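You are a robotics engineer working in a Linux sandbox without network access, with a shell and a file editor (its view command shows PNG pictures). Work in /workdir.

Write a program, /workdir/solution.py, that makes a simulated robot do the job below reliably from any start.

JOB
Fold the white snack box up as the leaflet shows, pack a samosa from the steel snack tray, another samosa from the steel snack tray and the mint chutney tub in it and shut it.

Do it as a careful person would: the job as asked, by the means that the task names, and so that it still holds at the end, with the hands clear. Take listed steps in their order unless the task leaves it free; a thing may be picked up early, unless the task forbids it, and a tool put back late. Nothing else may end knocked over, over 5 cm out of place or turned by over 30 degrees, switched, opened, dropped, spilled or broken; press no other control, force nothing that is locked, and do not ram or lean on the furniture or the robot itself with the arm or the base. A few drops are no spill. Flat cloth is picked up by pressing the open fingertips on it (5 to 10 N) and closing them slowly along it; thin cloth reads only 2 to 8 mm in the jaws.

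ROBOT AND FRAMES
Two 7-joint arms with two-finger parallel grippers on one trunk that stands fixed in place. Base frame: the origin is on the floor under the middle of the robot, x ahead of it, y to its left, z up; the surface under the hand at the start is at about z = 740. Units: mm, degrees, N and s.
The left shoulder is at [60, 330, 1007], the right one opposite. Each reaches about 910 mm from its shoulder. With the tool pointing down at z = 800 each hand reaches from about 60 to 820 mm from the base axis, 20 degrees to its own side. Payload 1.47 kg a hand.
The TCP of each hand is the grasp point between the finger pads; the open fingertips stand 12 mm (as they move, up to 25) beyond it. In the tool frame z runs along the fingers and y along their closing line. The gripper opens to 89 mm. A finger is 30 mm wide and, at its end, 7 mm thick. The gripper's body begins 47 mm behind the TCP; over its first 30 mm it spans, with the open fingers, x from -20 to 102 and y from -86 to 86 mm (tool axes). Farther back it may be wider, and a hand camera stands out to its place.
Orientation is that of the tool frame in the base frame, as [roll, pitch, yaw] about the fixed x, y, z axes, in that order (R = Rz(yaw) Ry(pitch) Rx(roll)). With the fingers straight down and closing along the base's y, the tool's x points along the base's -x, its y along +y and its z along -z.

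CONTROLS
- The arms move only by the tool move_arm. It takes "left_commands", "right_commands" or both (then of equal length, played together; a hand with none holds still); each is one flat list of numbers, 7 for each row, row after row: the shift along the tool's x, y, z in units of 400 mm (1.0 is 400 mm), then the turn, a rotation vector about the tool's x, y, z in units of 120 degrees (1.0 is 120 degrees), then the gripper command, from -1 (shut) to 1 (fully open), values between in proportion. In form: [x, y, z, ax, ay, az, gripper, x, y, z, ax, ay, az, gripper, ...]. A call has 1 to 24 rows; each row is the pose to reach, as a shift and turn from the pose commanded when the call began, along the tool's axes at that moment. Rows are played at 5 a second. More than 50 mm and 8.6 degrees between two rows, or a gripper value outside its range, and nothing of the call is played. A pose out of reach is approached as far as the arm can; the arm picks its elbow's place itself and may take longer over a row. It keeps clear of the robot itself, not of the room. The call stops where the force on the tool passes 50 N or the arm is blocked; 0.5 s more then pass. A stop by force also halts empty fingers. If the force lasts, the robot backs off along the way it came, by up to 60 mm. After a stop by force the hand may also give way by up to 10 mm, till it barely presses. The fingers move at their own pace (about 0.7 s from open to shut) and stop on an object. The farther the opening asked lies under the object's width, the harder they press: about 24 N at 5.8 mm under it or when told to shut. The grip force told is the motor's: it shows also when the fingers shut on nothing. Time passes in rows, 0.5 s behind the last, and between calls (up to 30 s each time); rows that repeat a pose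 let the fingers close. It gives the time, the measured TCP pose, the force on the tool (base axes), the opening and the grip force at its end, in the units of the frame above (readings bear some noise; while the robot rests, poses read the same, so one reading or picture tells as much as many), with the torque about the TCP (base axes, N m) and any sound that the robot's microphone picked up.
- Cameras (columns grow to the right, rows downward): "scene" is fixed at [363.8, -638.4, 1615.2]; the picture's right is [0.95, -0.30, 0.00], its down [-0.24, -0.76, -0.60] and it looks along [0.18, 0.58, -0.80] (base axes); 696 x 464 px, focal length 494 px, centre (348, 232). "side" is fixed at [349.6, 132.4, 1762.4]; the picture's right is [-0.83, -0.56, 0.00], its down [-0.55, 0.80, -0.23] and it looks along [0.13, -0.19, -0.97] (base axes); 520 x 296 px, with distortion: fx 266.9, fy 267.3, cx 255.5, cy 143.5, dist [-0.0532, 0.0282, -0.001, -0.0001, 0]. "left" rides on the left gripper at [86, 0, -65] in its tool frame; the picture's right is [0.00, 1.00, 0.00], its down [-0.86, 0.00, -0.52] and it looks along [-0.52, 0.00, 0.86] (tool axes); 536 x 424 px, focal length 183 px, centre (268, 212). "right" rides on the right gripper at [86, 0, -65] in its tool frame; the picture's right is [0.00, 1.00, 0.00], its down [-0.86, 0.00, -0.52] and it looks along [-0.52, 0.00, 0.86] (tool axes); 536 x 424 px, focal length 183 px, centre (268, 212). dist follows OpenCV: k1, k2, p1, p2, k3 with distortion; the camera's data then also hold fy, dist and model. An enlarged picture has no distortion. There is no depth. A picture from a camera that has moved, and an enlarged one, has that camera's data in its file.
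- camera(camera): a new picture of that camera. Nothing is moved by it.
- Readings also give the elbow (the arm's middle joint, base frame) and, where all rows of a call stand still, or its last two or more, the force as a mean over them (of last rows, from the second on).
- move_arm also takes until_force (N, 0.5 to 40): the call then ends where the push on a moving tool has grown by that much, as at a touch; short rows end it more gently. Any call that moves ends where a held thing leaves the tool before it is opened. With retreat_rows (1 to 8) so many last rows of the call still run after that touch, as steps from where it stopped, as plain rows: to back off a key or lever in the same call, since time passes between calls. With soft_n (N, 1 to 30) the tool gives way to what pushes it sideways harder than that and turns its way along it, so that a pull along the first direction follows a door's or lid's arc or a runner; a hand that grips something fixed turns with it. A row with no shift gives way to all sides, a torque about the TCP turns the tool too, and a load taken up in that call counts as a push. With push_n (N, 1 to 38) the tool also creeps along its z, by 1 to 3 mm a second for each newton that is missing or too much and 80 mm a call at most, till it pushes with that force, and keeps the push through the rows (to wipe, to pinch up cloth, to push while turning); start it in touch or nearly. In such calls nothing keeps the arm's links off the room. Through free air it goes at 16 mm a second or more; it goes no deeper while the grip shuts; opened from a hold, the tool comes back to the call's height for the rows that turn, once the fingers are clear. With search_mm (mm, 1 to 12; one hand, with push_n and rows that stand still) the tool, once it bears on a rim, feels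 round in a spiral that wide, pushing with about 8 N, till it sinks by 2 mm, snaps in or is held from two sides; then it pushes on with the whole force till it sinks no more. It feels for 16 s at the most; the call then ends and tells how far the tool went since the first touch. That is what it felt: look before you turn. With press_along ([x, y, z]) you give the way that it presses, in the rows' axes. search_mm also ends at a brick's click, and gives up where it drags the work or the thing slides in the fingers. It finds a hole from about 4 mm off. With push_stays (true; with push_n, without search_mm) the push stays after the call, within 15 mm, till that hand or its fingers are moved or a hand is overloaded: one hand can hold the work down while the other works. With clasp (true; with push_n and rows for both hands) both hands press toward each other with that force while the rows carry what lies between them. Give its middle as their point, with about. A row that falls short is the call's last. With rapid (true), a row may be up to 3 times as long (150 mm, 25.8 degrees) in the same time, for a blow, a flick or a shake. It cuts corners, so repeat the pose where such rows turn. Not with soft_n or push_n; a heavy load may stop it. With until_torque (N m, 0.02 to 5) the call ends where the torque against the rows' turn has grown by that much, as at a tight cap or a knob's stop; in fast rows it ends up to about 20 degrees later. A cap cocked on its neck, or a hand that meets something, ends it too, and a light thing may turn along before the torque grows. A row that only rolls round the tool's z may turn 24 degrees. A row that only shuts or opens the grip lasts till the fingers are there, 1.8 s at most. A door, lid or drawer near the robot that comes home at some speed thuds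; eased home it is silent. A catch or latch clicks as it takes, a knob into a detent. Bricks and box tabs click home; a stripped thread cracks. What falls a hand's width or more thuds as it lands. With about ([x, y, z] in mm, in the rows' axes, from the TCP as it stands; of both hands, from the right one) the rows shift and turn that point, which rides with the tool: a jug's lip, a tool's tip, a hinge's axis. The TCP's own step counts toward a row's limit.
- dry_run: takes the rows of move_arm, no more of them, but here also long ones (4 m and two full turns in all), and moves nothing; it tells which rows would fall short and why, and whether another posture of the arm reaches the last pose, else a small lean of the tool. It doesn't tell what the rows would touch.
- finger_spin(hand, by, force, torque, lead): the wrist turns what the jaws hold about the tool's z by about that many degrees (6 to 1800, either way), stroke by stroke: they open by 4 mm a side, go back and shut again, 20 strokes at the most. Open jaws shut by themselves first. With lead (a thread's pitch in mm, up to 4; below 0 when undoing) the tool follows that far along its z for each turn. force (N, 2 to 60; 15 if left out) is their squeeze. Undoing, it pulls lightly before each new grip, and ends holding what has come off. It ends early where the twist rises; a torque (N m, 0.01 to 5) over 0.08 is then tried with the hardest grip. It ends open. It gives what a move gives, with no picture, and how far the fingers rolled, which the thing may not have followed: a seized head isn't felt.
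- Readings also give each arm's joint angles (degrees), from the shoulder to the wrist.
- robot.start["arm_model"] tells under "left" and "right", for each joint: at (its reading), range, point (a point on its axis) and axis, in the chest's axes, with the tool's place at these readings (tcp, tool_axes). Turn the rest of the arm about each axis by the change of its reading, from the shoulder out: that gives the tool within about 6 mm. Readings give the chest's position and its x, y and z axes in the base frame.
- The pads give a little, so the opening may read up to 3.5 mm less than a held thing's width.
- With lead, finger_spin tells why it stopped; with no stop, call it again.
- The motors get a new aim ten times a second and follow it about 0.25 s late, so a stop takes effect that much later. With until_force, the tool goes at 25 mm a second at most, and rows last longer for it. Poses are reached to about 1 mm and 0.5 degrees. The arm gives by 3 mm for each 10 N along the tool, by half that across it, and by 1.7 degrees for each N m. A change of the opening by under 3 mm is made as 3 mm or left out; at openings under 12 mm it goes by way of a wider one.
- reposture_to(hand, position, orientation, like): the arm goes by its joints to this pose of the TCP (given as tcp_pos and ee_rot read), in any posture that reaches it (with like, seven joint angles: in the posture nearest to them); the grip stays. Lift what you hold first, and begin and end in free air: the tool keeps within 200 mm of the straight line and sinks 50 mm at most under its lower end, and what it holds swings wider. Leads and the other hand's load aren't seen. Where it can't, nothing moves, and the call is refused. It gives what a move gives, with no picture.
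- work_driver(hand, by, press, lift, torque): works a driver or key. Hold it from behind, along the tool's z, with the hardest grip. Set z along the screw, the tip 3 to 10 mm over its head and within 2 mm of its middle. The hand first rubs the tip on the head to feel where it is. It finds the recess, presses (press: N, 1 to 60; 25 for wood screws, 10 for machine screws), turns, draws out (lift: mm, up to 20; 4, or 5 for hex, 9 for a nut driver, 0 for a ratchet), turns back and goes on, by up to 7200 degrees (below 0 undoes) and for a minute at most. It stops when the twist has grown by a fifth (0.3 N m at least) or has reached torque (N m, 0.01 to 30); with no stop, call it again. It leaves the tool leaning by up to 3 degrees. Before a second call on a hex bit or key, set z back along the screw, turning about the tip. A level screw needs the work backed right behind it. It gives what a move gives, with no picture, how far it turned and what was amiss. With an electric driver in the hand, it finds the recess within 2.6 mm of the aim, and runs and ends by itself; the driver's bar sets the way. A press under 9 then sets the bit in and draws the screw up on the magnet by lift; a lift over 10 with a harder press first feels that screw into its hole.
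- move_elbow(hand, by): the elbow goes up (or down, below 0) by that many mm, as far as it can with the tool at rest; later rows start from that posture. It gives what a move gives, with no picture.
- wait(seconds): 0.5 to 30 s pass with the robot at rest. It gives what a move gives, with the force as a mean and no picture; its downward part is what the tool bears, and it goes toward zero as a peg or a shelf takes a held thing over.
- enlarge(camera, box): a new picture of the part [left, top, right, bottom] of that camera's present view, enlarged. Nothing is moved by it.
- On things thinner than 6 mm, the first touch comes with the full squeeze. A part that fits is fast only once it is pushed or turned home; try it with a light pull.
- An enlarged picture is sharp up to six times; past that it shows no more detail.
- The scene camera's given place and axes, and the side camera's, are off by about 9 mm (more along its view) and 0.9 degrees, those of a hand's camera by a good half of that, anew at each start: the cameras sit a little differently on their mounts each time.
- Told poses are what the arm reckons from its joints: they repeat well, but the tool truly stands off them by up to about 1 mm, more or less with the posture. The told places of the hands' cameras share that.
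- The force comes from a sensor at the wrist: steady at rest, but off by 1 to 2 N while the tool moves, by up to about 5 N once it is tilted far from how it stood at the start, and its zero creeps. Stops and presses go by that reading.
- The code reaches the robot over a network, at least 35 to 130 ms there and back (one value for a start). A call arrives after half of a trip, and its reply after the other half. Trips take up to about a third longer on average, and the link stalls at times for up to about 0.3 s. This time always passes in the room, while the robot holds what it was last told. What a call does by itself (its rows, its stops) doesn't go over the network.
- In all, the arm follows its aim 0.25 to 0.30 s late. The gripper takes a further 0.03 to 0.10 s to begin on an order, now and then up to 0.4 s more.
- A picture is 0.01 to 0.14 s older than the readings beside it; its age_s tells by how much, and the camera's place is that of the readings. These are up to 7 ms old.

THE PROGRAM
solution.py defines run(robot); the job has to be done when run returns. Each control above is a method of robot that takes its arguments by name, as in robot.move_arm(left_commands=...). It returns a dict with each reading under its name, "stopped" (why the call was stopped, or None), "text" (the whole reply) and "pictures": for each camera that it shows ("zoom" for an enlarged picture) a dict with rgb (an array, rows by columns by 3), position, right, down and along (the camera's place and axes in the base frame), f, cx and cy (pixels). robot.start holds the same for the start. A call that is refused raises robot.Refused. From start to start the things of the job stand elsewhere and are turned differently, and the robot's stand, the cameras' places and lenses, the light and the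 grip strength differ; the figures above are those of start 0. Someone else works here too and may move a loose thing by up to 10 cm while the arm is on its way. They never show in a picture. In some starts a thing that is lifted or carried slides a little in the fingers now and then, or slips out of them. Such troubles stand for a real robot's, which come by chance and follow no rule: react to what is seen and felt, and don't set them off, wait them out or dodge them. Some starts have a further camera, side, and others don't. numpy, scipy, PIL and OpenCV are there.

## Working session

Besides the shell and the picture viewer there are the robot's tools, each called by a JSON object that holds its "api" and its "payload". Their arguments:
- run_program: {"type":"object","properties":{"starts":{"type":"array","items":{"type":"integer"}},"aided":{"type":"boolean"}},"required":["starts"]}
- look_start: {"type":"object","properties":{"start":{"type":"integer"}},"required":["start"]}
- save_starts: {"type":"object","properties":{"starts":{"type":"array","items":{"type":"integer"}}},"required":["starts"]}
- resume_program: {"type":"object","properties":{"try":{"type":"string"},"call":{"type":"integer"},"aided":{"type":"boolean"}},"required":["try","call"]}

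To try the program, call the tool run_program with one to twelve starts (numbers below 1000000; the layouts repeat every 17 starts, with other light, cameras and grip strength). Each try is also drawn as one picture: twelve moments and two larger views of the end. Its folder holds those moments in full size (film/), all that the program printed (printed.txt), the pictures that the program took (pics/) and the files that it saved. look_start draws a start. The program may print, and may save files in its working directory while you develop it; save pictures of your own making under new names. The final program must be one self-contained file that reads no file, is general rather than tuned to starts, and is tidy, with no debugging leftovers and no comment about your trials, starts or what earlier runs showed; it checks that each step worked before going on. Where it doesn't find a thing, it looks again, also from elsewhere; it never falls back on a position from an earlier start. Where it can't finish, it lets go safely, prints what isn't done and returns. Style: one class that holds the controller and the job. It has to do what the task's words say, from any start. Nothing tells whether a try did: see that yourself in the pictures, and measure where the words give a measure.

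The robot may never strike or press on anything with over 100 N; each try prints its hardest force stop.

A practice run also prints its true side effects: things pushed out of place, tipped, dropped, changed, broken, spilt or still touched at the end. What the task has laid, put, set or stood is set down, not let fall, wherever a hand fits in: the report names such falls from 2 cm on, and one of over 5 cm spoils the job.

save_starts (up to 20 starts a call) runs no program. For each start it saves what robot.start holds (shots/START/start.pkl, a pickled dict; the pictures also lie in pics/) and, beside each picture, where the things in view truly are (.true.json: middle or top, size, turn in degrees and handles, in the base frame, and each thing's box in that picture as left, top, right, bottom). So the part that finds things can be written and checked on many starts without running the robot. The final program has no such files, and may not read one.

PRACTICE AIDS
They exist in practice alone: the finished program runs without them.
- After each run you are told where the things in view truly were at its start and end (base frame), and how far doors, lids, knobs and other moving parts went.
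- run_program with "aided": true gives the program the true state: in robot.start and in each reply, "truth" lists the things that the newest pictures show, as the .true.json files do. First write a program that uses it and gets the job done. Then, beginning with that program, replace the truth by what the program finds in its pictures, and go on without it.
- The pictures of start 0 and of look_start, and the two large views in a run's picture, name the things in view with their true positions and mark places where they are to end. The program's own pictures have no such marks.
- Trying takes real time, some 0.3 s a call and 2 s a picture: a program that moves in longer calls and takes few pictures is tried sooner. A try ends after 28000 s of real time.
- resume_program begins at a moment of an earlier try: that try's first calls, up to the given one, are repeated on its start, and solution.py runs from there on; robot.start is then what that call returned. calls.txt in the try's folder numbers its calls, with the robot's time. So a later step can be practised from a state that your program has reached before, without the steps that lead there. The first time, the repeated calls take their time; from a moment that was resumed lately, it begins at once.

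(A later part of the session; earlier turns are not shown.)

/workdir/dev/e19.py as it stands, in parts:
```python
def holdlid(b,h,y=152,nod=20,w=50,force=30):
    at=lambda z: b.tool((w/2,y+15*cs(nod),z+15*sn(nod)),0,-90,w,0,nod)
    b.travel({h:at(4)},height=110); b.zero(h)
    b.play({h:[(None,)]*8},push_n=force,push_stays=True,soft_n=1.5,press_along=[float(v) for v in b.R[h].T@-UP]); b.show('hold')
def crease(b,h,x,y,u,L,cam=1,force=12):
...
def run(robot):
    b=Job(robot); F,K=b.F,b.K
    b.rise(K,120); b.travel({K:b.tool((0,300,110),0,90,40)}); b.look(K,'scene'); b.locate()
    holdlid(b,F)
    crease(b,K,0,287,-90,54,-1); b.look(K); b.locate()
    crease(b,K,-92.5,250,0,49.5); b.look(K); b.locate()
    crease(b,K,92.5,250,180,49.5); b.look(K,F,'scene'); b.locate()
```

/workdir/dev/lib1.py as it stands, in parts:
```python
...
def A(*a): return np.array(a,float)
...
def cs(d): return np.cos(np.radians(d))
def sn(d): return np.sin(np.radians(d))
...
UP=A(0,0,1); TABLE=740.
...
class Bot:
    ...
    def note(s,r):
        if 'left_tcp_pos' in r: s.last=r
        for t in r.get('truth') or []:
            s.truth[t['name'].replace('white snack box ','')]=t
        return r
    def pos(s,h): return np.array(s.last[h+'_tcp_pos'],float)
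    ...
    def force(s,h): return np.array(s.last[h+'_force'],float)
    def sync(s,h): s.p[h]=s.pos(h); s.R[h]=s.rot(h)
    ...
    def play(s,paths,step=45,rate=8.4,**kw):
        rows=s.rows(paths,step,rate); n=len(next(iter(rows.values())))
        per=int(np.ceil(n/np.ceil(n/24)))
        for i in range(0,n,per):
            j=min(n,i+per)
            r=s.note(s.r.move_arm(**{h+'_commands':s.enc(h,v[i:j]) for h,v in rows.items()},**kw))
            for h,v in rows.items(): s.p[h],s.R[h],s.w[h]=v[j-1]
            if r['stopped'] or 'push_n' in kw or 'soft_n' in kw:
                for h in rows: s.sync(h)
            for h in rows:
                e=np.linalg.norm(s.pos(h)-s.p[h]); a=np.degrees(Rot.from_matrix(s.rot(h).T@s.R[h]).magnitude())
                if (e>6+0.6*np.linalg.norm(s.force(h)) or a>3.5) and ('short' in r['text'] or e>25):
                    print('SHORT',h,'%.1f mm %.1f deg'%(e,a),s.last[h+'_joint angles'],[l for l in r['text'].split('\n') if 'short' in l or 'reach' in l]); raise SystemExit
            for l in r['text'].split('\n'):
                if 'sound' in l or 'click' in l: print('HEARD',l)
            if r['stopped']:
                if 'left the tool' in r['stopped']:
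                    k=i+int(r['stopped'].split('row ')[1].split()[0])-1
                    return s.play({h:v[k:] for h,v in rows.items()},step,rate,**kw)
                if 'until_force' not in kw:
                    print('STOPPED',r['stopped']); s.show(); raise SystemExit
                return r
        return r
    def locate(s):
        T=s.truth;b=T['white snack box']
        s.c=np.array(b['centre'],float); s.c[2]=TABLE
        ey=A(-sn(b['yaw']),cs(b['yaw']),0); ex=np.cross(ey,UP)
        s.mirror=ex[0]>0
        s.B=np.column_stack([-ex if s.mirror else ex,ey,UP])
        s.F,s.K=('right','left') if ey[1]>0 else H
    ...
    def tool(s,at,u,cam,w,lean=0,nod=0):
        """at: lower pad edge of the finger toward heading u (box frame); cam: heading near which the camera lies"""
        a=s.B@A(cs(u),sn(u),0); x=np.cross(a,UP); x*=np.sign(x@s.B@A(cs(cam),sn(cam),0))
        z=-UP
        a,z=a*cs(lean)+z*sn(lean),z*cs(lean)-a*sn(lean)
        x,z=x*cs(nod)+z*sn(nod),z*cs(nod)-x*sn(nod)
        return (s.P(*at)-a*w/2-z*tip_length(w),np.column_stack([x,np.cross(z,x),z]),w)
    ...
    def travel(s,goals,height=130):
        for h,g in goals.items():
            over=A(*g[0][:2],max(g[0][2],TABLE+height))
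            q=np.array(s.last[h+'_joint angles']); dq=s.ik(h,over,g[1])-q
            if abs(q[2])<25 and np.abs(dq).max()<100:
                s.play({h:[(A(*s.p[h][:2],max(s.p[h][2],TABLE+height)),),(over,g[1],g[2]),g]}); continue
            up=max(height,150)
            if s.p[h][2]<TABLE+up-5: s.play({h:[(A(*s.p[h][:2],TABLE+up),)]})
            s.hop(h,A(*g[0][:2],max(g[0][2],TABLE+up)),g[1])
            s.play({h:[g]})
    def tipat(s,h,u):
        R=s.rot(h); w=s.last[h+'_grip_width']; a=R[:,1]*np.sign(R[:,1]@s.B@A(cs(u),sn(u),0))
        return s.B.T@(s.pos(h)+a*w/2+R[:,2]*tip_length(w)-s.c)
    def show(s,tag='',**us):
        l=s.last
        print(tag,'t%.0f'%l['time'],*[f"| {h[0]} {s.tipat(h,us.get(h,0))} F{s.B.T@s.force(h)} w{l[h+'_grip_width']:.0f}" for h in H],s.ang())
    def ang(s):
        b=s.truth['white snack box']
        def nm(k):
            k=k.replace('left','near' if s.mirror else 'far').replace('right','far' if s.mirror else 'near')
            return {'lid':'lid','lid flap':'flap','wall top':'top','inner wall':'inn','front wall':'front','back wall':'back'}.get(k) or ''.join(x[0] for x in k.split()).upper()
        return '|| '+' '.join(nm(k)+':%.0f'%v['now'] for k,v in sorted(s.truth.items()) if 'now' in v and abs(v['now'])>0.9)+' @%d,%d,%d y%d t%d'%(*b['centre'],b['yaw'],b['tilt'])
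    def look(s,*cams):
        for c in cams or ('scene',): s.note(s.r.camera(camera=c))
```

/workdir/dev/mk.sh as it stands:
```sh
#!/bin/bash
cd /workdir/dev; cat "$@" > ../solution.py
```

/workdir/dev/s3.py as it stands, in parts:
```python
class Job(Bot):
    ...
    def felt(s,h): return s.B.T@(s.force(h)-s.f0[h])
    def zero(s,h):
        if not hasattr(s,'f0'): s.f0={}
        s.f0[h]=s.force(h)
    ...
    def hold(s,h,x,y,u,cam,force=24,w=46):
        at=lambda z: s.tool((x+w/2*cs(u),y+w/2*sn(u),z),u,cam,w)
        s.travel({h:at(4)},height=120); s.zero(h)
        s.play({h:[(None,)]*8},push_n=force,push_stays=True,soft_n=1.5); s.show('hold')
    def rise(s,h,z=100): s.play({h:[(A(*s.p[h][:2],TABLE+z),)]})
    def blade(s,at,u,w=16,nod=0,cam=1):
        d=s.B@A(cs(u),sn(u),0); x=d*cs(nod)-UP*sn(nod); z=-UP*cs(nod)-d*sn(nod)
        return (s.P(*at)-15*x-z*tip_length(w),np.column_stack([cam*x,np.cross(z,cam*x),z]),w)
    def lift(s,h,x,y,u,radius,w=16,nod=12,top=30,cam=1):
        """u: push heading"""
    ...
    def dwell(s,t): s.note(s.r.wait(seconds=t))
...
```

View /workdir/runs/054_start8/film.png

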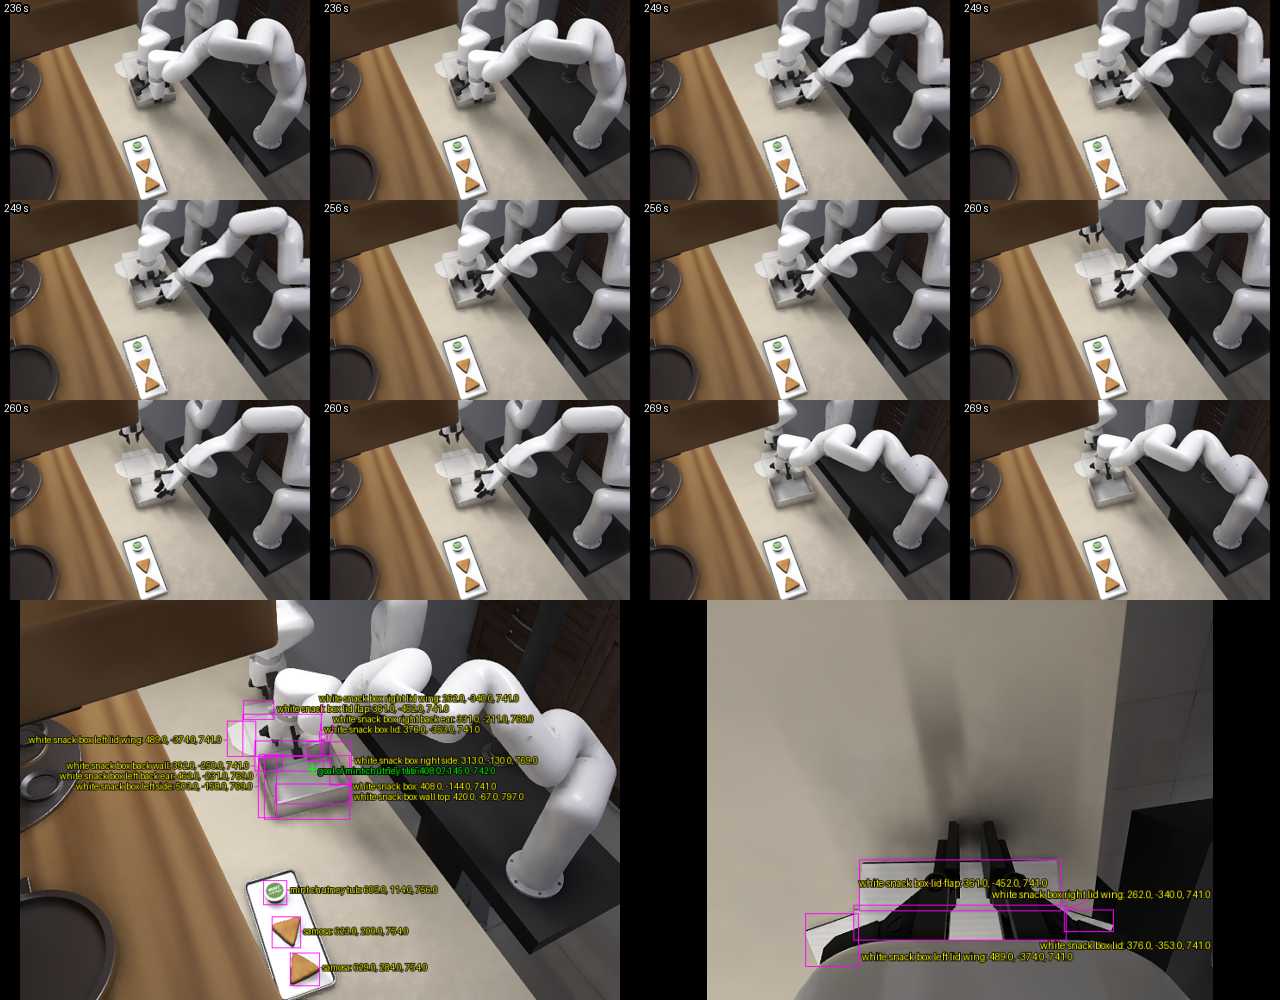

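```bash
cd /workdir; tail -9 runs/054_start8/calls.txt; ls runs/054_start8/pics | tail
```

```text
127 257.4 s move_arm
128 259.6 s move_arm
129 259.7 s camera
130 259.8 s camera
131 260.8 s move_arm
132 263.2 s reposture_to
133 265.2 s move_arm
134 267.5 s move_arm
135 269.4 s move_arm
159_scene.json
159_scene.png
162_right.json
162_right.png
163_scene.json
163_scene.png
```

```bash
cd /workdir/dev; python - <<'E'
s=open('lib1.py').read()
s=s.replace("""                s.play({h:[(A(*s.p[h][:2],max(s.p[h][2],TABLE+height)),),(over,g[1],g[2]),g]}); continue""","""                s.play({h:[(A(*s.p[h][:2],max(s.p[h][2],TABLE+height)),),(over,g[1],g[2])]+ease}); continue""")
s=s.replace("""            s.play({h:[g]})
""","""            s.play({h:[(None,None,g[2])]+ease})
""")
s=s.replace("""            q=np.array(s.last[h+'_joint angles']); dq""","""            ease=[(g[0]+UP*k,g[1],g[2]) for k in (30,15,6,0) if k==0 or g[0][2]+k<over[2]]
            q=np.array(s.last[h+'_joint angles']); dq""")
open('lib1.py','w').write(s)
s=open('e19.py').read()
s=s.replace("holdlid(b,F)\n","holdlid(b,F); b.look(K); b.locate()\n").replace("crease(b,K,0,287,-90,54,-1)","crease(b,K,0,287,-90,50,-1)")
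open('e19.py','w').write(s)
E
sh mk.sh lib1.py s3.py e19.py
```

```text
(no output)
```

{"api": "resume_program", "payload": {"try": "053_start8", "call": 126, "aided": true}}

```text
start 8: the program ran to its end; ended at 388 s after 64 calls; force stops 0; side effects: snack box lid is still touched; picture: runs/055_start8/film.png
truly, at the start (base frame, mm): white snack box middle [407.0, -139.0, 741.0], turned 172.0 degrees; samosa middle [629.0, 284.0, 754.0], turned -180.0 degrees; white snack box inside top [407.0, -140.0, 742.0], turned 172.0 degrees; samosa middle [623.0, 200.0, 754.0], turned -130.0 degrees; mint chutney tub middle [605.0, 114.0, 756.0], turned 172.0 degrees; white snack box left side middle [530.0, -155.0, 741.0], turned to 0.0 degrees (shut 90.0, open 0.0); white snack box left back ear middle [516.0, -261.0, 741.0], turned to 0.0 degrees (shut 90.0, open 0.0); white snack box left front ear middle [544.0, -50.0, 741.0], turned to -0.0 degrees (shut 90.0, open 0.0); white snack box back wall middle [393.0, -245.0, 741.0], turned to -0.0 degrees (shut 90.0, open 0.0); white snack box left lid wing middle [492.0, -368.0, 741.0], turned to 0.0 degrees (shut 90.0, open 0.0); snack box leaflet middle [807.0, -105.0, 873.0], turned -90.0 degrees; white snack box front wall middle [422.0, -32.0, 741.0], turned to -0.0 degrees (shut 90.0, open 0.0); white snack box lid middle [379.0, -348.0, 741.0], turned to 0.0 degrees (shut 90.0, open 0.0); white snack box wall top middle [426.0, -2.0, 741.0], turned to -0.0 degrees (shut 90.0, open 0.0); steel snack tray middle [617.0, 203.0, 746.0], turned 172.0 degrees; white snack box inner wall middle [430.0, 28.0, 741.0], turned to -0.0 degrees (shut 90.0, open 0.0)
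truly, at the end (base frame, mm): white snack box middle [408.0, -143.0, 741.0], turned 172.0 degrees; samosa middle [629.0, 284.0, 754.0], turned -180.0 degrees; white snack box inside top [408.0, -145.0, 742.0], turned 172.0 degrees; samosa middle [623.0, 200.0, 754.0], turned -130.0 degrees; mint chutney tub middle [605.0, 114.0, 756.0], turned 172.0 degrees; white snack box back wall middle [393.0, -250.0, 741.0], turned to -0.2 degrees (shut 90.0, open 0.0); white snack box lid middle [378.0, -353.0, 741.0], turned to 0.2 degrees (shut 90.0, open 0.0); white snack box right lid wing middle [291.0, -344.0, 762.0], turned to 101.6 degrees (shut 90.0, open 0.0); white snack box left lid wing middle [465.0, -369.0, 762.0], turned to 101.7 degrees (shut 90.0, open 0.0); white snack box left back ear middle [463.0, -230.0, 769.0], turned to 88.1 degrees (shut 90.0, open 0.0); white snack box right back ear middle [332.0, -211.0, 768.0], turned to 88.3 degrees (shut 90.0, open 0.0); white snack box lid flap middle [368.0, -423.0, 764.0], turned to 102.0 degrees (shut 90.0, open 0.0); white snack box left side middle [503.0, -157.0, 769.0], turned to 90.3 degrees (shut 90.0, open 0.0); white snack box right side middle [314.0, -130.0, 769.0], turned to 91.0 degrees (shut 90.0, open 0.0); white snack box wall top middle [420.0, -67.0, 797.0], turned to 87.7 degrees (shut 90.0, open 0.0); white snack box front wall middle [420.0, -64.0, 769.0], turned to 89.5 degrees (shut 90.0, open 0.0)
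truly, parts that move: white snack box left side turns from 90 (shut) to 0 (open) degrees: 0 at the start, 0 to 90.5 on the way, 90.3 at the end; white snack box left back ear turns from 90 (shut) to 0 (open) degrees: 0 at the start, 0 to 88.3 on the way, 88.1 at the end; white snack box left front ear turns from 90 (shut) to 0 (open) degrees: -0 at the start, -0 to -0 on the way, -0 at the end; white snack box back wall turns from 90 (shut) to 0 (open) degrees: -0 at the start, -0.2 to 0.2 on the way, -0.2 at the end; white snack box left lid wing turns from 90 (shut) to 0 (open) degrees: 0 at the start, 0 to 172 on the way, 101.7 at the end; white snack box front wall turns from 90 (shut) to 0 (open) degrees: -0 at the start, -0 to 89.5 on the way, 89.5 at the end; white snack box lid turns from 90 (shut) to 0 (open) degrees: 0 at the start, -0.2 to 0.2 on the way, 0.2 at the end; white snack box wall top turns from 90 (shut) to 0 (open) degrees: -0 at the start, -0 to 88.1 on the way, 87.7 at the end
nn:91 FBE:88 FS:90 flap:151 NBE:88 NS:91 top:88 @407,-143,741 y171 t0
4 [-0.2 -0.1  1.2] [  7.5 268.3  18.1] || front:90 inn:91 FBE:88 FS:90 flap:156 NBE:88 NS:91 top:88 @407,-143,741 y171 t0
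8 [ 0.6 -0.2  0.8] [  7.3 267.7   8. ] || front:90 inn:91 FBE:88 FS:90 flap:171 NBE:88 NS:91 top:88 @407,-143,741 y171 t0
12 [ 4.1 -1.5 12.2] [  6.9 267.4   6.5] || front:90 inn:91 FBE:88 FS:90 flap:172 NBE:88 NS:91 top:88 @407,-143,741 y171 t0
free || front:90 inn:91 FBE:88 FS:90 flap:102 NBE:88 NS:91 top:88 @407,-143,741 y171 t0
lift [-5.9  0.5 -0.4] i-0.0 z2.4 [-8.1  2.9 -0.1] || front:90 inn:91 FBE:88 FLW:17 FS:90 flap:102 NBE:88 NS:91 top:88 @407,-143,741 y171 t0
30 [ 0.   0.  -0.5] || front:90 inn:91 FBE:88 FLW:6 FS:90 flap:102 NBE:88 NS:91 top:88 @407,-143,741 y171 t0
60 [-3.9  0.2  2.1] || front:90 inn:91 FBE:88 FLW:60 FS:90 flap:102 NBE:88 NS:91 top:88 @408,-144,741 y171 t0
over [-1.3  0.2  0.5] || front:90 inn:91 FBE:88 FLW:153 FS:90 flap:102 NBE:88 NS:91 top:88 @408,-144,741 y171 t0
4 [-0.4 -0.7  1. ] [-71.9 241.6  18.2] || front:90 inn:91 FBE:88 FLW:156 FS:90 flap:102 NBE:88 NS:91 top:88 @408,-144,741 y171 t0
8 [-0.3 -0.1  1.4] [-71.4 241.3  10.2] || front:90 inn:91 FBE:88 FLW:167 FS:90 flap:102 NBE:88 NS:91 top:88 @408,-144,741 y171 t0
12 [ 4.7 -0.7 12. ] [-70.9 241.1   6.6] || front:90 inn:91 FBE:88 FLW:172 FS:90 flap:102 NBE:88 NS:91 top:88 @408,-144,741 y171 t0
free || front:90 inn:91 FBE:88 FLW:102 FS:90 flap:102 NBE:88 NS:91 top:88 @408,-144,741 y171 t0
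lift [ 5.1 -2.4  2.8] i-0.9 z-4.3 [ 6.9 -0.5 -0.6] || front:90 inn:91 FBE:88 FLW:102 FS:90 flap:102 NBE:88 NLW:13 NS:91 top:88 @407,-144,741 y171 t0
30 [7.2 3.4 1.5] || front:90 inn:91 FBE:88 FLW:102 FS:90 flap:102 NBE:88 NLW:28 NS:91 top:88 @407,-144,741 y171 t0
60 [ 4.4 -0.6  3.2] || front:90 inn:92 FBE:88 FLW:102 FS:90 flap:102 NBE:88 NLW:59 NS:91 top:88 @408,-143,741 y172 t0
over [1.4 0.  0.9] || front:90 inn:92 FBE:88 FLW:102 FS:90 flap:102 NBE:88 NLW:152 NS:91 top:88 @408,-143,741 y172 t0
4 [1.5 0.  1. ] [ 70.  242.7  18.4] || front:90 inn:92 FBE:88 FLW:102 FS:90 flap:102 NBE:88 NLW:155 NS:91 top:88 @408,-143,741 y172 t0
8 [-0.2  0.3  1.7] [ 69.8 242.6  11.9] || front:90 inn:92 FBE:88 FLW:102 FS:90 flap:102 NBE:88 NLW:165 NS:91 top:88 @408,-143,741 y172 t0
12 [ 2.6  0.5 13.9] [ 70.1 242.8   6.7] || front:90 inn:92 FBE:88 FLW:102 FS:90 flap:102 NBE:88 NLW:172 NS:91 top:88 @408,-143,741 y172 t0
free || front:90 inn:92 FBE:88 FLW:102 FS:90 flap:102 NBE:88 NLW:102 NS:91 top:88 @408,-143,741 y172 t0
```

```bash
cd /workdir; tail -2 runs/055_start8/calls.txt; head -8 runs/055_start8/printed.txt; cat > dev/e20.py <<'E'
def back(b,h):
    L=208.5
    i=b.lift(h,0,288,-90,L,nod=4,cam=-1,top=25); b.show('lifted')
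    at=lambda y,z: b.blade((0,y,z),-90,cam=-1)
    b.play({h:[at(290,2)]},step=8)
    for aa in (range(10,31,5),range(35,61,5),range(65,91,5)):
        b.play({h:[at(80+L*cs(a),L*sn(a)-16) for a in aa]},step=10); print(aa,b.felt(h),b.ang())
    b.dwell(3)
    b.play({h:[at(80+L*cs(a),L*sn(a)-16) for a in range(85,44,-5)]+[at(250,130)]},step=20); b.show('free')
def shut(b,h):
    L=208.5; at=lambda y,z: b.blade((0,y,z),-90,cam=-1); b.zero(h)
    b.play({h:[at(80+L*cs(a),L*sn(a)-22) for a in range(45,91,5)]},step=12); print(90,b.felt(h),b.ang())
    for a in range(100,181,10):
        b.play({h:[at(79.6+r*cs(c)+sn(c),57+r*sn(c)-cs(c)) for c in (a-5,a) for r in [129-(c-90)/15]]},step=8); print(a,b.felt(h),b.ang())
    for f in (5,10,18):
        b.play({h:[(None,)]*6},push_n=f,push_stays=True); print(f,b.felt(h),b.tipat(h,0),b.ang())
    b.dwell(3); b.rise(h,130); b.show('free')
def run(robot):
    b=Job(robot); F,K=b.F,b.K
    b.rise(K,120); b.travel({K:b.tool((0,340,110),0,90,40)}); b.rise(F,130); b.look(K,'scene'); b.locate()
    b.hold(F,0,-45,0,-90,force=15); b.look(K,'scene'); b.locate()
    back(b,K); b.look(K,'scene'); b.locate()
    b.rise(F,130); b.travel({F:b.blade((0,-81.5,16),90,40,-25,-1)},height=120)
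    shut(b,K); b.look(K,F,'scene'); b.dwell(10); b.look('scene'); b.show('end')
E
cd dev; sh mk.sh lib1.py s3.py e20.py
```

```text
189 388.2 s camera
190 388.3 s camera
hold t268 | l [ 23.2 168.7   6.9] F[ 2.  -3.5 28.5] w53 | r [  3.2 300.3 100.8] F[0.4 0.4 0. ] w40 || front:90 inn:91 FBE:88 FS:90 NBE:88 NS:91 top:88 @407,-143,741 y171 t0
lift [ -3.3   1.2 -11. ] i-1.8 z0.3 [ -3.6   0.  -13.4] || front:90 inn:91 FBE:88 FS:90 NBE:88 NS:91 top:88 @407,-143,741 y171 t0
lift [-0.   3.4  0.1] i0.0 z0.5 [-1.6  8.6  0.3] || front:90 inn:91 FBE:88 FS:90 flap:16 NBE:88 NS:91 top:88 @407,-143,741 y171 t0
30 [-0.1  6.3  1.4] || front:90 inn:91 FBE:88 FS:90 flap:32 NBE:88 NS:91 top:88 @407,-143,741 y171 t0
60 [-0.5  3.   1.6] || front:90 inn:91 FBE:88 FS:90 flap:61 NBE:88 NS:91 top:88 @407,-143,741 y171 t0
over [0.6 0.3 1. ] || front:90 inn:91 FBE:88 FS:90 flap:151 NBE:88 NS:91 top:88 @407,-143,741 y171 t0
4 [-0.2 -0.1  1.2] [  7.5 268.3  18.1] || front:90 inn:91 FBE:88 FS:90 flap:156 NBE:88 NS:91 top:88 @407,-143,741 y171 t0
8 [ 0.6 -0.2  0.8] [  7.3 267.7   8. ] || front:90 inn:91 FBE:88 FS:90 flap:171 NBE:88 NS:91 top:88 @407,-143,741 y171 t0
```

{"api": "resume_program", "payload": {"try": "055_start8", "call": 190, "aided": true}}

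```text
start 8: the program ran to its end; ended at 395 s after 5 calls; force stops 0; side effects: none; picture: runs/056_start8/film.png
truly, at the start (base frame, mm): white snack box middle [407.0, -139.0, 741.0], turned 172.0 degrees; samosa middle [629.0, 284.0, 754.0], turned -180.0 degrees; white snack box inside top [407.0, -140.0, 742.0], turned 172.0 degrees; samosa middle [623.0, 200.0, 754.0], turned -130.0 degrees; mint chutney tub middle [605.0, 114.0, 756.0], turned 172.0 degrees; white snack box left side middle [530.0, -155.0, 741.0], turned to 0.0 degrees (shut 90.0, open 0.0); white snack box left back ear middle [516.0, -261.0, 741.0], turned to 0.0 degrees (shut 90.0, open 0.0); white snack box left front ear middle [544.0, -50.0, 741.0], turned to -0.0 degrees (shut 90.0, open 0.0); white snack box back wall middle [393.0, -245.0, 741.0], turned to -0.0 degrees (shut 90.0, open 0.0); white snack box left lid wing middle [492.0, -368.0, 741.0], turned to 0.0 degrees (shut 90.0, open 0.0); snack box leaflet middle [807.0, -105.0, 873.0], turned -90.0 degrees; white snack box front wall middle [422.0, -32.0, 741.0], turned to -0.0 degrees (shut 90.0, open 0.0); white snack box lid middle [379.0, -348.0, 741.0], turned to 0.0 degrees (shut 90.0, open 0.0); white snack box wall top middle [426.0, -2.0, 741.0], turned to -0.0 degrees (shut 90.0, open 0.0); steel snack tray middle [617.0, 203.0, 746.0], turned 172.0 degrees; white snack box inner wall middle [430.0, 28.0, 741.0], turned to -0.0 degrees (shut 90.0, open 0.0)
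truly, at the end (base frame, mm): white snack box middle [404.0, -136.0, 741.0], turned 172.0 degrees; samosa middle [629.0, 284.0, 754.0], turned -180.0 degrees; white snack box inside top [404.0, -137.0, 742.0], turned 172.0 degrees; samosa middle [623.0, 200.0, 754.0], turned -130.0 degrees; mint chutney tub middle [605.0, 114.0, 756.0], turned 172.0 degrees; white snack box lid middle [374.0, -345.0, 741.0], turned to 0.0 degrees (shut 90.0, open 0.0); white snack box back wall middle [389.0, -242.0, 741.0], turned to -0.0 degrees (shut 90.0, open 0.0); white snack box right back ear middle [328.0, -204.0, 768.0], turned to 88.3 degrees (shut 90.0, open 0.0); white snack box left back ear middle [459.0, -223.0, 769.0], turned to 88.1 degrees (shut 90.0, open 0.0); white snack box lid flap middle [363.0, -416.0, 764.0], turned to 101.9 degrees (shut 90.0, open 0.0); white snack box right lid wing middle [286.0, -336.0, 763.0], turned to 101.5 degrees (shut 90.0, open 0.0); white snack box left lid wing middle [460.0, -362.0, 762.0], turned to 101.7 degrees (shut 90.0, open 0.0); white snack box right side middle [310.0, -122.0, 769.0], turned to 91.0 degrees (shut 90.0, open 0.0); white snack box left side middle [499.0, -150.0, 769.0], turned to 90.3 degrees (shut 90.0, open 0.0); white snack box wall top middle [416.0, -59.0, 797.0], turned to 87.7 degrees (shut 90.0, open 0.0); white snack box inner wall middle [415.0, -62.0, 770.0], turned to 91.5 degrees (shut 90.0, open 0.0)
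truly, parts that move: white snack box left side turns from 90 (shut) to 0 (open) degrees: 0 at the start, 0 to 90.5 on the way, 90.3 at the end; white snack box left back ear turns from 90 (shut) to 0 (open) degrees: 0 at the start, 0 to 88.3 on the way, 88.1 at the end; white snack box left front ear turns from 90 (shut) to 0 (open) degrees: -0 at the start, -0 to -0 on the way, -0 at the end; white snack box back wall turns from 90 (shut) to 0 (open) degrees: -0 at the start, -0.2 to 0.2 on the way, -0 at the end; white snack box left lid wing turns from 90 (shut) to 0 (open) degrees: 0 at the start, 0 to 172 on the way, 101.7 at the end; white snack box front wall turns from 90 (shut) to 0 (open) degrees: -0 at the start, -0 to 89.5 on the way, 89.5 at the end; white snack box lid turns from 90 (shut) to 0 (open) degrees: 0 at the start, -0.2 to 0.2 on the way, 0 at the end; white snack box wall top turns from 90 (shut) to 0 (open) degrees: -0 at the start, -0 to 88.1 on the way, 87.7 at the end
SHORT left 30.3 mm 2.1 deg [59.8, 44.1, -0.1, 78.6, 18.5, 45.1, 129.0] []
```

```bash
cd /workdir; cat > dev/e21.py <<'E'
def run(robot):
    b=Job(robot); F,K=b.F,b.K; h=F
    def st(t,r): print(t,b.pos(h),b.p[h],b.force(h),'|',r['text'].split('\n')[0][:300])
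    st('go',b.last)
    st('null',b.play({h:[(None,)]*3}))
    st('up10',b.play({h:[(b.p[h]+UP*10,)]},step=3))
    st('up10',b.play({h:[(b.p[h]+UP*10,)]},step=3))
    st('up20',b.play({h:[(b.p[h]+UP*20,)]},step=5))
    b.sync(h)
    dn=[float(v) for v in b.R[h].T@-UP]
    st('push',b.play({h:[(None,)]*12},push_n=25,press_along=dn))
    st('wait',b.note(robot.wait(seconds=2)))
    st('up10',b.play({h:[(b.p[h]+UP*10,)]},step=3))
    st('up10',b.play({h:[(b.p[h]+UP*10,)]},step=3))
    b.sync(h)
    st('stay',b.play({h:[(None,)]*12},push_n=25,press_along=dn,push_stays=True))
    st('wait',b.note(robot.wait(seconds=2)))
    st('up10',b.play({h:[(b.p[h]+UP*10,)]},step=3))
    st('up10',b.play({h:[(b.p[h]+UP*10,)]},step=3))
    b.sync(h)
    st('stay',b.play({h:[(None,)]*12},push_n=15,press_along=dn,push_stays=True))
    st('stay',b.play({h:[(None,)]*8},push_n=25,press_along=dn,push_stays=True))
    st('up10',b.play({h:[(b.p[h]+UP*10,)]},step=3))
    st('up10',b.play({h:[(b.p[h]+UP*10,)]},step=3))
    print(b.ang())
E
cd dev; sh mk.sh lib1.py s3.py e21.py
```

```text
(no output)
```

{"api": "resume_program", "payload": {"try": "055_start8", "call": 190, "aided": true}}

```text
start 8: the program ran to its end; ended at 420 s after 17 calls; force stops 0; side effects: snack box lid is still touched; picture: runs/057_start8/film.png
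truly, at the start (base frame, mm): white snack box middle [407.0, -139.0, 741.0], turned 172.0 degrees; samosa middle [629.0, 284.0, 754.0], turned -180.0 degrees; white snack box inside top [407.0, -140.0, 742.0], turned 172.0 degrees; samosa middle [623.0, 200.0, 754.0], turned -130.0 degrees; mint chutney tub middle [605.0, 114.0, 756.0], turned 172.0 degrees; white snack box left side middle [530.0, -155.0, 741.0], turned to 0.0 degrees (shut 90.0, open 0.0); white snack box left back ear middle [516.0, -261.0, 741.0], turned to 0.0 degrees (shut 90.0, open 0.0); white snack box left front ear middle [544.0, -50.0, 741.0], turned to -0.0 degrees (shut 90.0, open 0.0); white snack box back wall middle [393.0, -245.0, 741.0], turned to -0.0 degrees (shut 90.0, open 0.0); white snack box left lid wing middle [492.0, -368.0, 741.0], turned to 0.0 degrees (shut 90.0, open 0.0); snack box leaflet middle [807.0, -105.0, 873.0], turned -90.0 degrees; white snack box front wall middle [422.0, -32.0, 741.0], turned to -0.0 degrees (shut 90.0, open 0.0); white snack box lid middle [379.0, -348.0, 741.0], turned to 0.0 degrees (shut 90.0, open 0.0); white snack box wall top middle [426.0, -2.0, 741.0], turned to -0.0 degrees (shut 90.0, open 0.0); steel snack tray middle [617.0, 203.0, 746.0], turned 172.0 degrees; white snack box inner wall middle [430.0, 28.0, 741.0], turned to -0.0 degrees (shut 90.0, open 0.0)
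truly, at the end (base frame, mm): white snack box middle [406.0, -139.0, 741.0], turned 172.0 degrees; samosa middle [629.0, 284.0, 754.0], turned -180.0 degrees; white snack box inside top [406.0, -140.0, 742.0], turned 172.0 degrees; samosa middle [623.0, 200.0, 754.0], turned -130.0 degrees; mint chutney tub middle [605.0, 114.0, 756.0], turned 172.0 degrees; white snack box lid middle [376.0, -348.0, 741.0], turned to 0.0 degrees (shut 90.0, open 0.0); white snack box back wall middle [390.0, -245.0, 741.0], turned to -0.0 degrees (shut 90.0, open 0.0); white snack box right lid wing middle [288.0, -339.0, 762.0], turned to 101.6 degrees (shut 90.0, open 0.0); white snack box left lid wing middle [462.0, -365.0, 762.0], turned to 101.6 degrees (shut 90.0, open 0.0); white snack box left back ear middle [460.0, -225.0, 769.0], turned to 88.1 degrees (shut 90.0, open 0.0); white snack box right back ear middle [329.0, -206.0, 768.0], turned to 88.3 degrees (shut 90.0, open 0.0); white snack box lid flap middle [365.0, -418.0, 764.0], turned to 101.9 degrees (shut 90.0, open 0.0); white snack box left side middle [501.0, -152.0, 769.0], turned to 90.3 degrees (shut 90.0, open 0.0); white snack box right side middle [311.0, -125.0, 769.0], turned to 90.9 degrees (shut 90.0, open 0.0); white snack box wall top middle [417.0, -62.0, 797.0], turned to 87.7 degrees (shut 90.0, open 0.0); white snack box front wall middle [417.0, -60.0, 769.0], turned to 89.5 degrees (shut 90.0, open 0.0)
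truly, parts that move: white snack box left side turns from 90 (shut) to 0 (open) degrees: 0 at the start, 0 to 90.3 on the way, 90.3 at the end; white snack box left back ear turns from 90 (shut) to 0 (open) degrees: 0 at the start, 0 to 88.1 on the way, 88.1 at the end; white snack box left front ear turns from 90 (shut) to 0 (open) degrees: -0 at the start, -0 to -0 on the way, -0 at the end; white snack box back wall turns from 90 (shut) to 0 (open) degrees: -0 at the start, -0.2 to -0 on the way, -0 at the end; white snack box left lid wing turns from 90 (shut) to 0 (open) degrees: 0 at the start, 0 to 101.7 on the way, 101.6 at the end; white snack box front wall turns from 90 (shut) to 0 (open) degrees: -0 at the start, -0 to 89.5 on the way, 89.5 at the end; white snack box lid turns from 90 (shut) to 0 (open) degrees: 0 at the start, 0 to 0.2 on the way, 0 at the end; white snack box wall top turns from 90 (shut) to 0 (open) degrees: -0 at the start, -0 to 87.7 on the way, 87.7 at the end
go [ 386.2 -301.1  767.3] [ 386.2 -301.1  767.3] [ 0.   2.4 29.6] | taken
null [ 386.1 -301.4  765.8] [ 386.2 -301.1  767.3] [ 1.8 -0.2 26.4] | time: 389.5
up10 [ 385.4 -300.7  766.8] [ 386.2 -301.1  777.3] [ 3.7 -3.6 15.6] | time: 390.9
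up10 [ 382.4 -297.4  767.8] [ 386.2 -301.1  787.3] [ 1.3 -1.5  7.9] | time: 392.4
up20 [ 385.8 -300.7  807.1] [ 386.2 -301.1  807.3] [ 0.   1.2 -0.7] | time: 395.5
push [ 388.3 -304.2  767.2] [ 388.3 -304.2  767.2] [-4.4 10.  24.7] | time: 398.5
wait [ 388.4 -304.3  767.2] [ 388.3 -304.2  767.2] [-4.   9.6 24.6] | time: 401.1
up10 [ 387.9 -303.9  767.9] [ 388.3 -304.2  777.2] [-1.   3.1 12.3] | time: 402.5
up10 [ 386.2 -302.   768.4] [ 388.3 -304.2  787.2] [0.  0.3 2. ] | time: 403.9
stay [ 387.9 -304.2  767. ] [ 387.9 -304.2  767. ] [-4.3 10.  25.1] | time: 407.0
wait [ 388.  -304.3  767. ] [ 387.9 -304.2  767. ] [-4.3  9.7 25.1] | time: 409.5
up10 [ 387.5 -304.   768. ] [ 387.9 -304.2  777. ] [-1.   2.9 12.3] | time: 410.9
up10 [ 386.1 -302.1  768.4] [ 387.9 -304.2  787. ] [0.1 0.6 1.8] | time: 412.4
stay [ 387.2 -302.8  767.6] [ 387.2 -302.8  767.6] [-2.1  6.  14.6] | time: 415.4
stay [ 388.  -304.3  767.1] [ 388.  -304.3  767.1] [-4.   9.4 24.3] | time: 417.6
up10 [ 387.1 -303.8  767.9] [ 388.  -304.3  777.1] [-0.9  2.7 12.5] | time: 419.1
up10 [ 386.4 -302.   768.4] [ 388.  -304.3  787.1] [0.4 0.  2.3] | time: 420.5
|| front:90 FBE:88 FLW:102 FS:90 flap:102 NBE:88 NLW:102 NS:91 top:88 @406,-139,741 y172 t0
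```

```bash
cd /workdir; cat runs/057_start8/printed.txt
```

```text
go [ 386.2 -301.1  767.3] [ 386.2 -301.1  767.3] [ 0.   2.4 29.6] | taken
null [ 386.1 -301.4  765.8] [ 386.2 -301.1  767.3] [ 1.8 -0.2 26.4] | time: 389.5
up10 [ 385.4 -300.7  766.8] [ 386.2 -301.1  777.3] [ 3.7 -3.6 15.6] | time: 390.9
up10 [ 382.4 -297.4  767.8] [ 386.2 -301.1  787.3] [ 1.3 -1.5  7.9] | time: 392.4
up20 [ 385.8 -300.7  807.1] [ 386.2 -301.1  807.3] [ 0.   1.2 -0.7] | time: 395.5
push [ 388.3 -304.2  767.2] [ 388.3 -304.2  767.2] [-4.4 10.  24.7] | time: 398.5
wait [ 388.4 -304.3  767.2] [ 388.3 -304.2  767.2] [-4.   9.6 24.6] | time: 401.1
up10 [ 387.9 -303.9  767.9] [ 388.3 -304.2  777.2] [-1.   3.1 12.3] | time: 402.5
up10 [ 386.2 -302.   768.4] [ 388.3 -304.2  787.2] [0.  0.3 2. ] | time: 403.9
stay [ 387.9 -304.2  767. ] [ 387.9 -304.2  767. ] [-4.3 10.  25.1] | time: 407.0
wait [ 388.  -304.3  767. ] [ 387.9 -304.2  767. ] [-4.3  9.7 25.1] | time: 409.5
up10 [ 387.5 -304.   768. ] [ 387.9 -304.2  777. ] [-1.   2.9 12.3] | time: 410.9
up10 [ 386.1 -302.1  768.4] [ 387.9 -304.2  787. ] [0.1 0.6 1.8] | time: 412.4
stay [ 387.2 -302.8  767.6] [ 387.2 -302.8  767.6] [-2.1  6.  14.6] | time: 415.4
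stay [ 388.  -304.3  767.1] [ 388.  -304.3  767.1] [-4.   9.4 24.3] | time: 417.6
up10 [ 387.1 -303.8  767.9] [ 388.  -304.3  777.1] [-0.9  2.7 12.5] | time: 419.1
up10 [ 386.4 -302.   768.4] [ 388.  -304.3  787.1] [0.4 0.  2.3] | time: 420.5
|| front:90 FBE:88 FLW:102 FS:90 flap:102 NBE:88 NLW:102 NS:91 top:88 @406,-139,741 y172 t0
```

```bash
cd /workdir/dev; python - <<'E'
s=open('lib1.py').read()
s=s.replace("and ('short' in r['text'] or e>25):","and ('short' in r['text'] or e>45):")
open('lib1.py','w').write(s)
s=open('s3.py').read()
s=s.replace("def rise(s,h,z=100): s.play({h:[(A(*s.p[h][:2],TABLE+z),)]})","def rise(s,h,z=100):\n        s.play({h:[(A(*s.p[h][:2],TABLE+z),)]}); e=s.pos(h)-s.p[h]\n        if np.linalg.norm(e)>3: s.play({h:[(None,)]*2}); print('settle',e,s.pos(h)-s.p[h])")
open('s3.py','w').write(s)
E
sh mk.sh lib1.py s3.py e20.py
```

```text
(no output)
```

{"api": "resume_program", "payload": {"try": "055_start8", "call": 190, "aided": true}}

```text
start 8: the program ran to its end; ended at 490 s after 53 calls; force stops 0; side effects: none; picture: runs/058_start8/film.png
truly, at the start (base frame, mm): white snack box middle [407.0, -139.0, 741.0], turned 172.0 degrees; samosa middle [629.0, 284.0, 754.0], turned -180.0 degrees; white snack box inside top [407.0, -140.0, 742.0], turned 172.0 degrees; samosa middle [623.0, 200.0, 754.0], turned -130.0 degrees; mint chutney tub middle [605.0, 114.0, 756.0], turned 172.0 degrees; white snack box left side middle [530.0, -155.0, 741.0], turned to 0.0 degrees (shut 90.0, open 0.0); white snack box left back ear middle [516.0, -261.0, 741.0], turned to 0.0 degrees (shut 90.0, open 0.0); white snack box left front ear middle [544.0, -50.0, 741.0], turned to -0.0 degrees (shut 90.0,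 open 0.0); white snack box back wall middle [393.0, -245.0, 741.0], turned to -0.0 degrees (shut 90.0, open 0.0); white snack box left lid wing middle [492.0, -368.0, 741.0], turned to 0.0 degrees (shut 90.0, open 0.0); snack box leaflet middle [807.0, -105.0, 873.0], turned -90.0 degrees; white snack box front wall middle [422.0, -32.0, 741.0], turned to -0.0 degrees (shut 90.0, open 0.0); white snack box lid middle [379.0, -348.0, 741.0], turned to 0.0 degrees (shut 90.0, open 0.0); white snack box wall top middle [426.0, -2.0, 741.0], turned to -0.0 degrees (shut 90.0, open 0.0); steel snack tray middle [617.0, 203.0, 746.0], turned 172.0 degrees; white snack box inner wall middle [430.0, 28.0, 741.0], turned to -0.0 degrees (shut 90.0, open 0.0)
truly, at the end (base frame, mm): white snack box middle [407.0, -142.0, 741.0], turned 172.0 degrees; samosa middle [629.0, 284.0, 754.0], turned -180.0 degrees; white snack box inside top [407.0, -144.0, 742.0], turned 172.0 degrees; samosa middle [623.0, 200.0, 754.0], turned -130.0 degrees; mint chutney tub middle [605.0, 114.0, 756.0], turned 172.0 degrees; white snack box front wall middle [419.0, -63.0, 769.0], turned to 89.5 degrees (shut 90.0, open 0.0); white snack box inner wall middle [418.0, -69.0, 770.0], turned to 92.0 degrees (shut 90.0, open 0.0); white snack box wall top middle [418.0, -66.0, 797.0], turned to 87.3 degrees (shut 90.0, open 0.0); white snack box right side middle [313.0, -129.0, 769.0], turned to 90.9 degrees (shut 90.0, open 0.0); white snack box left side middle [502.0, -156.0, 769.0], turned to 90.3 degrees (shut 90.0, open 0.0); white snack box right back ear middle [331.0, -210.0, 768.0], turned to 88.2 degrees (shut 90.0, open 0.0); white snack box left back ear middle [462.0, -229.0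, 769.0], turned to 88.0 degrees (shut 90.0, open 0.0); white snack box back wall middle [392.0, -249.0, 742.0], turned to 1.9 degrees (shut 90.0, open 0.0); white snack box lid middle [378.0, -350.0, 761.0], turned to 11.6 degrees (shut 90.0, open 0.0); white snack box right lid wing middle [290.0, -336.0, 783.0], turned to 101.3 degrees (shut 90.0, open 0.0); white snack box left lid wing middle [465.0, -361.0, 783.0], turned to 101.5 degrees (shut 90.0, open 0.0)
truly, parts that move: white snack box left side turns from 90 (shut) to 0 (open) degrees: 0 at the start, 0 to 90.3 on the way, 90.3 at the end; white snack box left back ear turns from 90 (shut) to 0 (open) degrees: 0 at the start, 0 to 88.1 on the way, 88 at the end; white snack box left front ear turns from 90 (shut) to 0 (open) degrees: -0 at the start, -0 to -0 on the way, -0 at the end; white snack box back wall turns from 90 (shut) to 0 (open) degrees: -0 at the start, -0.2 to 1.9 on the way, 1.9 at the end; white snack box left lid wing turns from 90 (shut) to 0 (open) degrees: 0 at the start, 0 to 101.7 on the way, 101.5 at the end; white snack box front wall turns from 90 (shut) to 0 (open) degrees: -0 at the start, -0 to 89.5 on the way, 89.5 at the end; white snack box lid turns from 90 (shut) to 0 (open) degrees: 0 at the start, 0 to 47.8 on the way, 11.6 at the end; white snack box wall top turns from 90 (shut) to 0 (open) degrees: -0 at the start, -0 to 87.7 on the way, 87.3 at the end
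 top:87 @407,-142,741 y172 t0
free t446 | l [ 25.3 -50.9   2. ] F[ 1.5 -2.7 15.5] w47 | r [  8.7 264.1 130.1] F[0.8 0.3 0.6] w16 || back:2 front:90 inn:92 FBE:88 FLW:102 FS:90 lid:11 flap:101 NBE:88 NLW:101 NS:91 top:87 @407,-142,741 y172 t0
90 [-0.1 -0.  -0.1] || back:2 front:90 inn:92 FBE:88 FLW:102 FS:90 lid:12 flap:101 NBE:88 NLW:101 NS:91 top:87 @407,-143,741 y172 t0
100 [-0.2 -0.3  0. ] || back:2 front:90 inn:92 FBE:88 FLW:102 FS:90 lid:12 flap:101 NBE:88 NLW:101 NS:91 top:87 @407,-143,741 y172 t0
110 [ 0.3 -0.3  0.1] || back:2 front:90 inn:92 FBE:88 FLW:102 FS:90 lid:12 flap:101 NBE:88 NLW:101 NS:91 top:87 @407,-143,741 y172 t0
120 [-0.2 -0.3  0. ] || back:2 front:90 inn:92 FBE:88 FLW:102 FS:90 lid:12 flap:101 NBE:88 NLW:101 NS:91 top:87 @407,-143,741 y172 t0
130 [ 0.2 -0.2  0. ] || back:2 front:90 inn:92 FBE:88 FLW:102 FS:90 lid:12 flap:101 NBE:88 NLW:101 NS:91 top:87 @407,-143,741 y172 t0
140 [ 0.2 -0.4  0.1] || back:2 front:90 inn:92 FBE:88 FLW:102 FS:90 lid:12 flap:101 NBE:88 NLW:101 NS:91 top:87 @407,-143,741 y172 t0
150 [0.  0.  0.4] || back:2 front:90 inn:92 FBE:88 FLW:102 FS:90 lid:12 flap:101 NBE:88 NLW:101 NS:91 top:87 @407,-143,741 y172 t0
160 [ 0.   0.  -0.1] || back:2 front:90 inn:92 FBE:88 FLW:102 FS:90 lid:12 flap:101 NBE:88 NLW:101 NS:91 top:87 @407,-143,741 y172 t0
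170 [-0.2 -0.   0.4] || back:2 front:90 inn:92 FBE:88 FLW:102 FS:90 lid:12 flap:101 NBE:88 NLW:101 NS:91 top:87 @407,-143,741 y172 t0
180 [-0.1 -0.3  0.2] || back:2 front:90 inn:92 FBE:88 FLW:102 FS:90 lid:12 flap:101 NBE:88 NLW:101 NS:91 top:87 @407,-143,741 y172 t0
5 [ 0.  -0.2  0. ] [ 10.2 -29.3  46.5] || back:2 front:90 inn:92 FBE:88 FLW:102 FS:90 lid:12 flap:101 NBE:88 NLW:101 NS:91 top:87 @407,-143,741 y172 t0
10 [ 0.  -0.1  0. ] [ 10.1 -29.5  21.6] || back:2 front:90 inn:92 FBE:88 FLW:102 FS:90 lid:12 flap:101 NBE:88 NLW:101 NS:91 top:87 @407,-143,741 y172 t0
18 [ 4.3  4.3 18.6] [  9.5 -30.5   1.9] || back:2 front:90 inn:92 FBE:88 FLW:102 FS:90 lid:12 flap:101 NBE:88 NLW:101 NS:91 top:87 @407,-143,741 y172 t0
settle [-1.7 -0.5 -6.6] [-1.6 -0.4 -6.6]
free t479 | l [ 20.4 -95.1   9.8] F[ 0.  -1.7 -0.9] w41 | r [ 10.6 -29.9  98.5] F[0.5 0.4 0.3] w16 || back:2 front:90 inn:92 FBE:88 FLW:102 FS:90 lid:12 flap:101 NBE:88 NLW:101 NS:91 top:87 @407,-142,741 y172 t0
end t490 | l [ 20.5 -95.1   9.8] F[ 0.1 -1.7 -1.1] w41 | r [ 10.6 -29.9  98.5] F[0.5 0.4 0.3] w16 || back:2 front:90 inn:92 FBE:88 FLW:102 FS:90 lid:12 flap:101 NBE:88 NLW:101 NS:91 top:87 @407,-142,741 y172 t0
```

```bash
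cd /workdir; head -12 runs/058_start8/printed.txt
```

```text
settle [ -5.6   5.9 -29.2] [ -5.6   6.  -29.5]
hold t402 | l [ 22.  -45.5   2. ] F[ 1.2 -3.3 14.3] w47 | r [ -5.3 346.7 110. ] F[ 0.4  0.6 -0.1] w40 || front:90 inn:92 FBE:88 FLW:102 FS:90 flap:102 NBE:88 NLW:102 NS:91 top:88 @407,-142,741 y172 t0
lift [0.7 2.9 0.7] i-0.9 z0.4 [-0.2  4.8  1.1] || front:90 inn:92 FBE:88 FLW:102 FS:90 lid:12 flap:104 NBE:88 NLW:102 NS:91 top:88 @407,-142,741 y172 t0
25 [-1.1  2.6  0.5] || front:90 inn:92 FBE:88 FLW:102 FS:90 lid:18 flap:104 NBE:88 NLW:102 NS:91 top:88 @407,-142,741 y172 t0
lifted t428 | l [ 25.8 -51.2   1.9] F[ 1.2 -3.5 14.2] w47 | r [  8.2 305.   10.4] F[0.4 0.2 0. ] w16 || front:90 inn:92 FBE:88 FLW:102 FS:90 lid:2 flap:102 NBE:88 NLW:101 NS:91 top:88 @407,-142,741 y172 t0
range(10, 31, 5) [-0.6  2.1  0.8] || front:90 inn:92 FBE:88 FLW:102 FS:90 lid:32 flap:102 NBE:88 NLW:101 NS:91 top:88 @407,-142,741 y172 t0
range(35, 61, 5) [ 0.2  0.6 -0.3] || front:90 inn:92 FBE:88 FLW:102 FS:90 lid:48 flap:102 NBE:88 NLW:101 NS:91 top:87 @407,-142,741 y172 t0
range(65, 91, 5) [ 0.1 -0.2 -0.1] || back:2 front:90 inn:92 FBE:88 FLW:102 FS:90 lid:11 flap:102 NBE:88 NLW:101 NS:91 top:87 @407,-142,741 y172 t0
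free t446 | l [ 25.3 -50.9   2. ] F[ 1.5 -2.7 15.5] w47 | r [  8.7 264.1 130.1] F[0.8 0.3 0.6] w16 || back:2 front:90 inn:92 FBE:88 FLW:102 FS:90 lid:11 flap:101 NBE:88 NLW:101 NS:91 top:87 @407,-142,741 y172 t0
90 [-0.1 -0.  -0.1] || back:2 front:90 inn:92 FBE:88 FLW:102 FS:90 lid:12 flap:101 NBE:88 NLW:101 NS:91 top:87 @407,-143,741 y172 t0
100 [-0.2 -0.3  0. ] || back:2 front:90 inn:92 FBE:88 FLW:102 FS:90 lid:12 flap:101 NBE:88 NLW:101 NS:91 top:87 @407,-143,741 y172 t0
110 [ 0.3 -0.3  0.1] || back:2 front:90 inn:92 FBE:88 FLW:102 FS:90 lid:12 flap:101 NBE:88 NLW:101 NS:91 top:87 @407,-143,741 y172 t0
```

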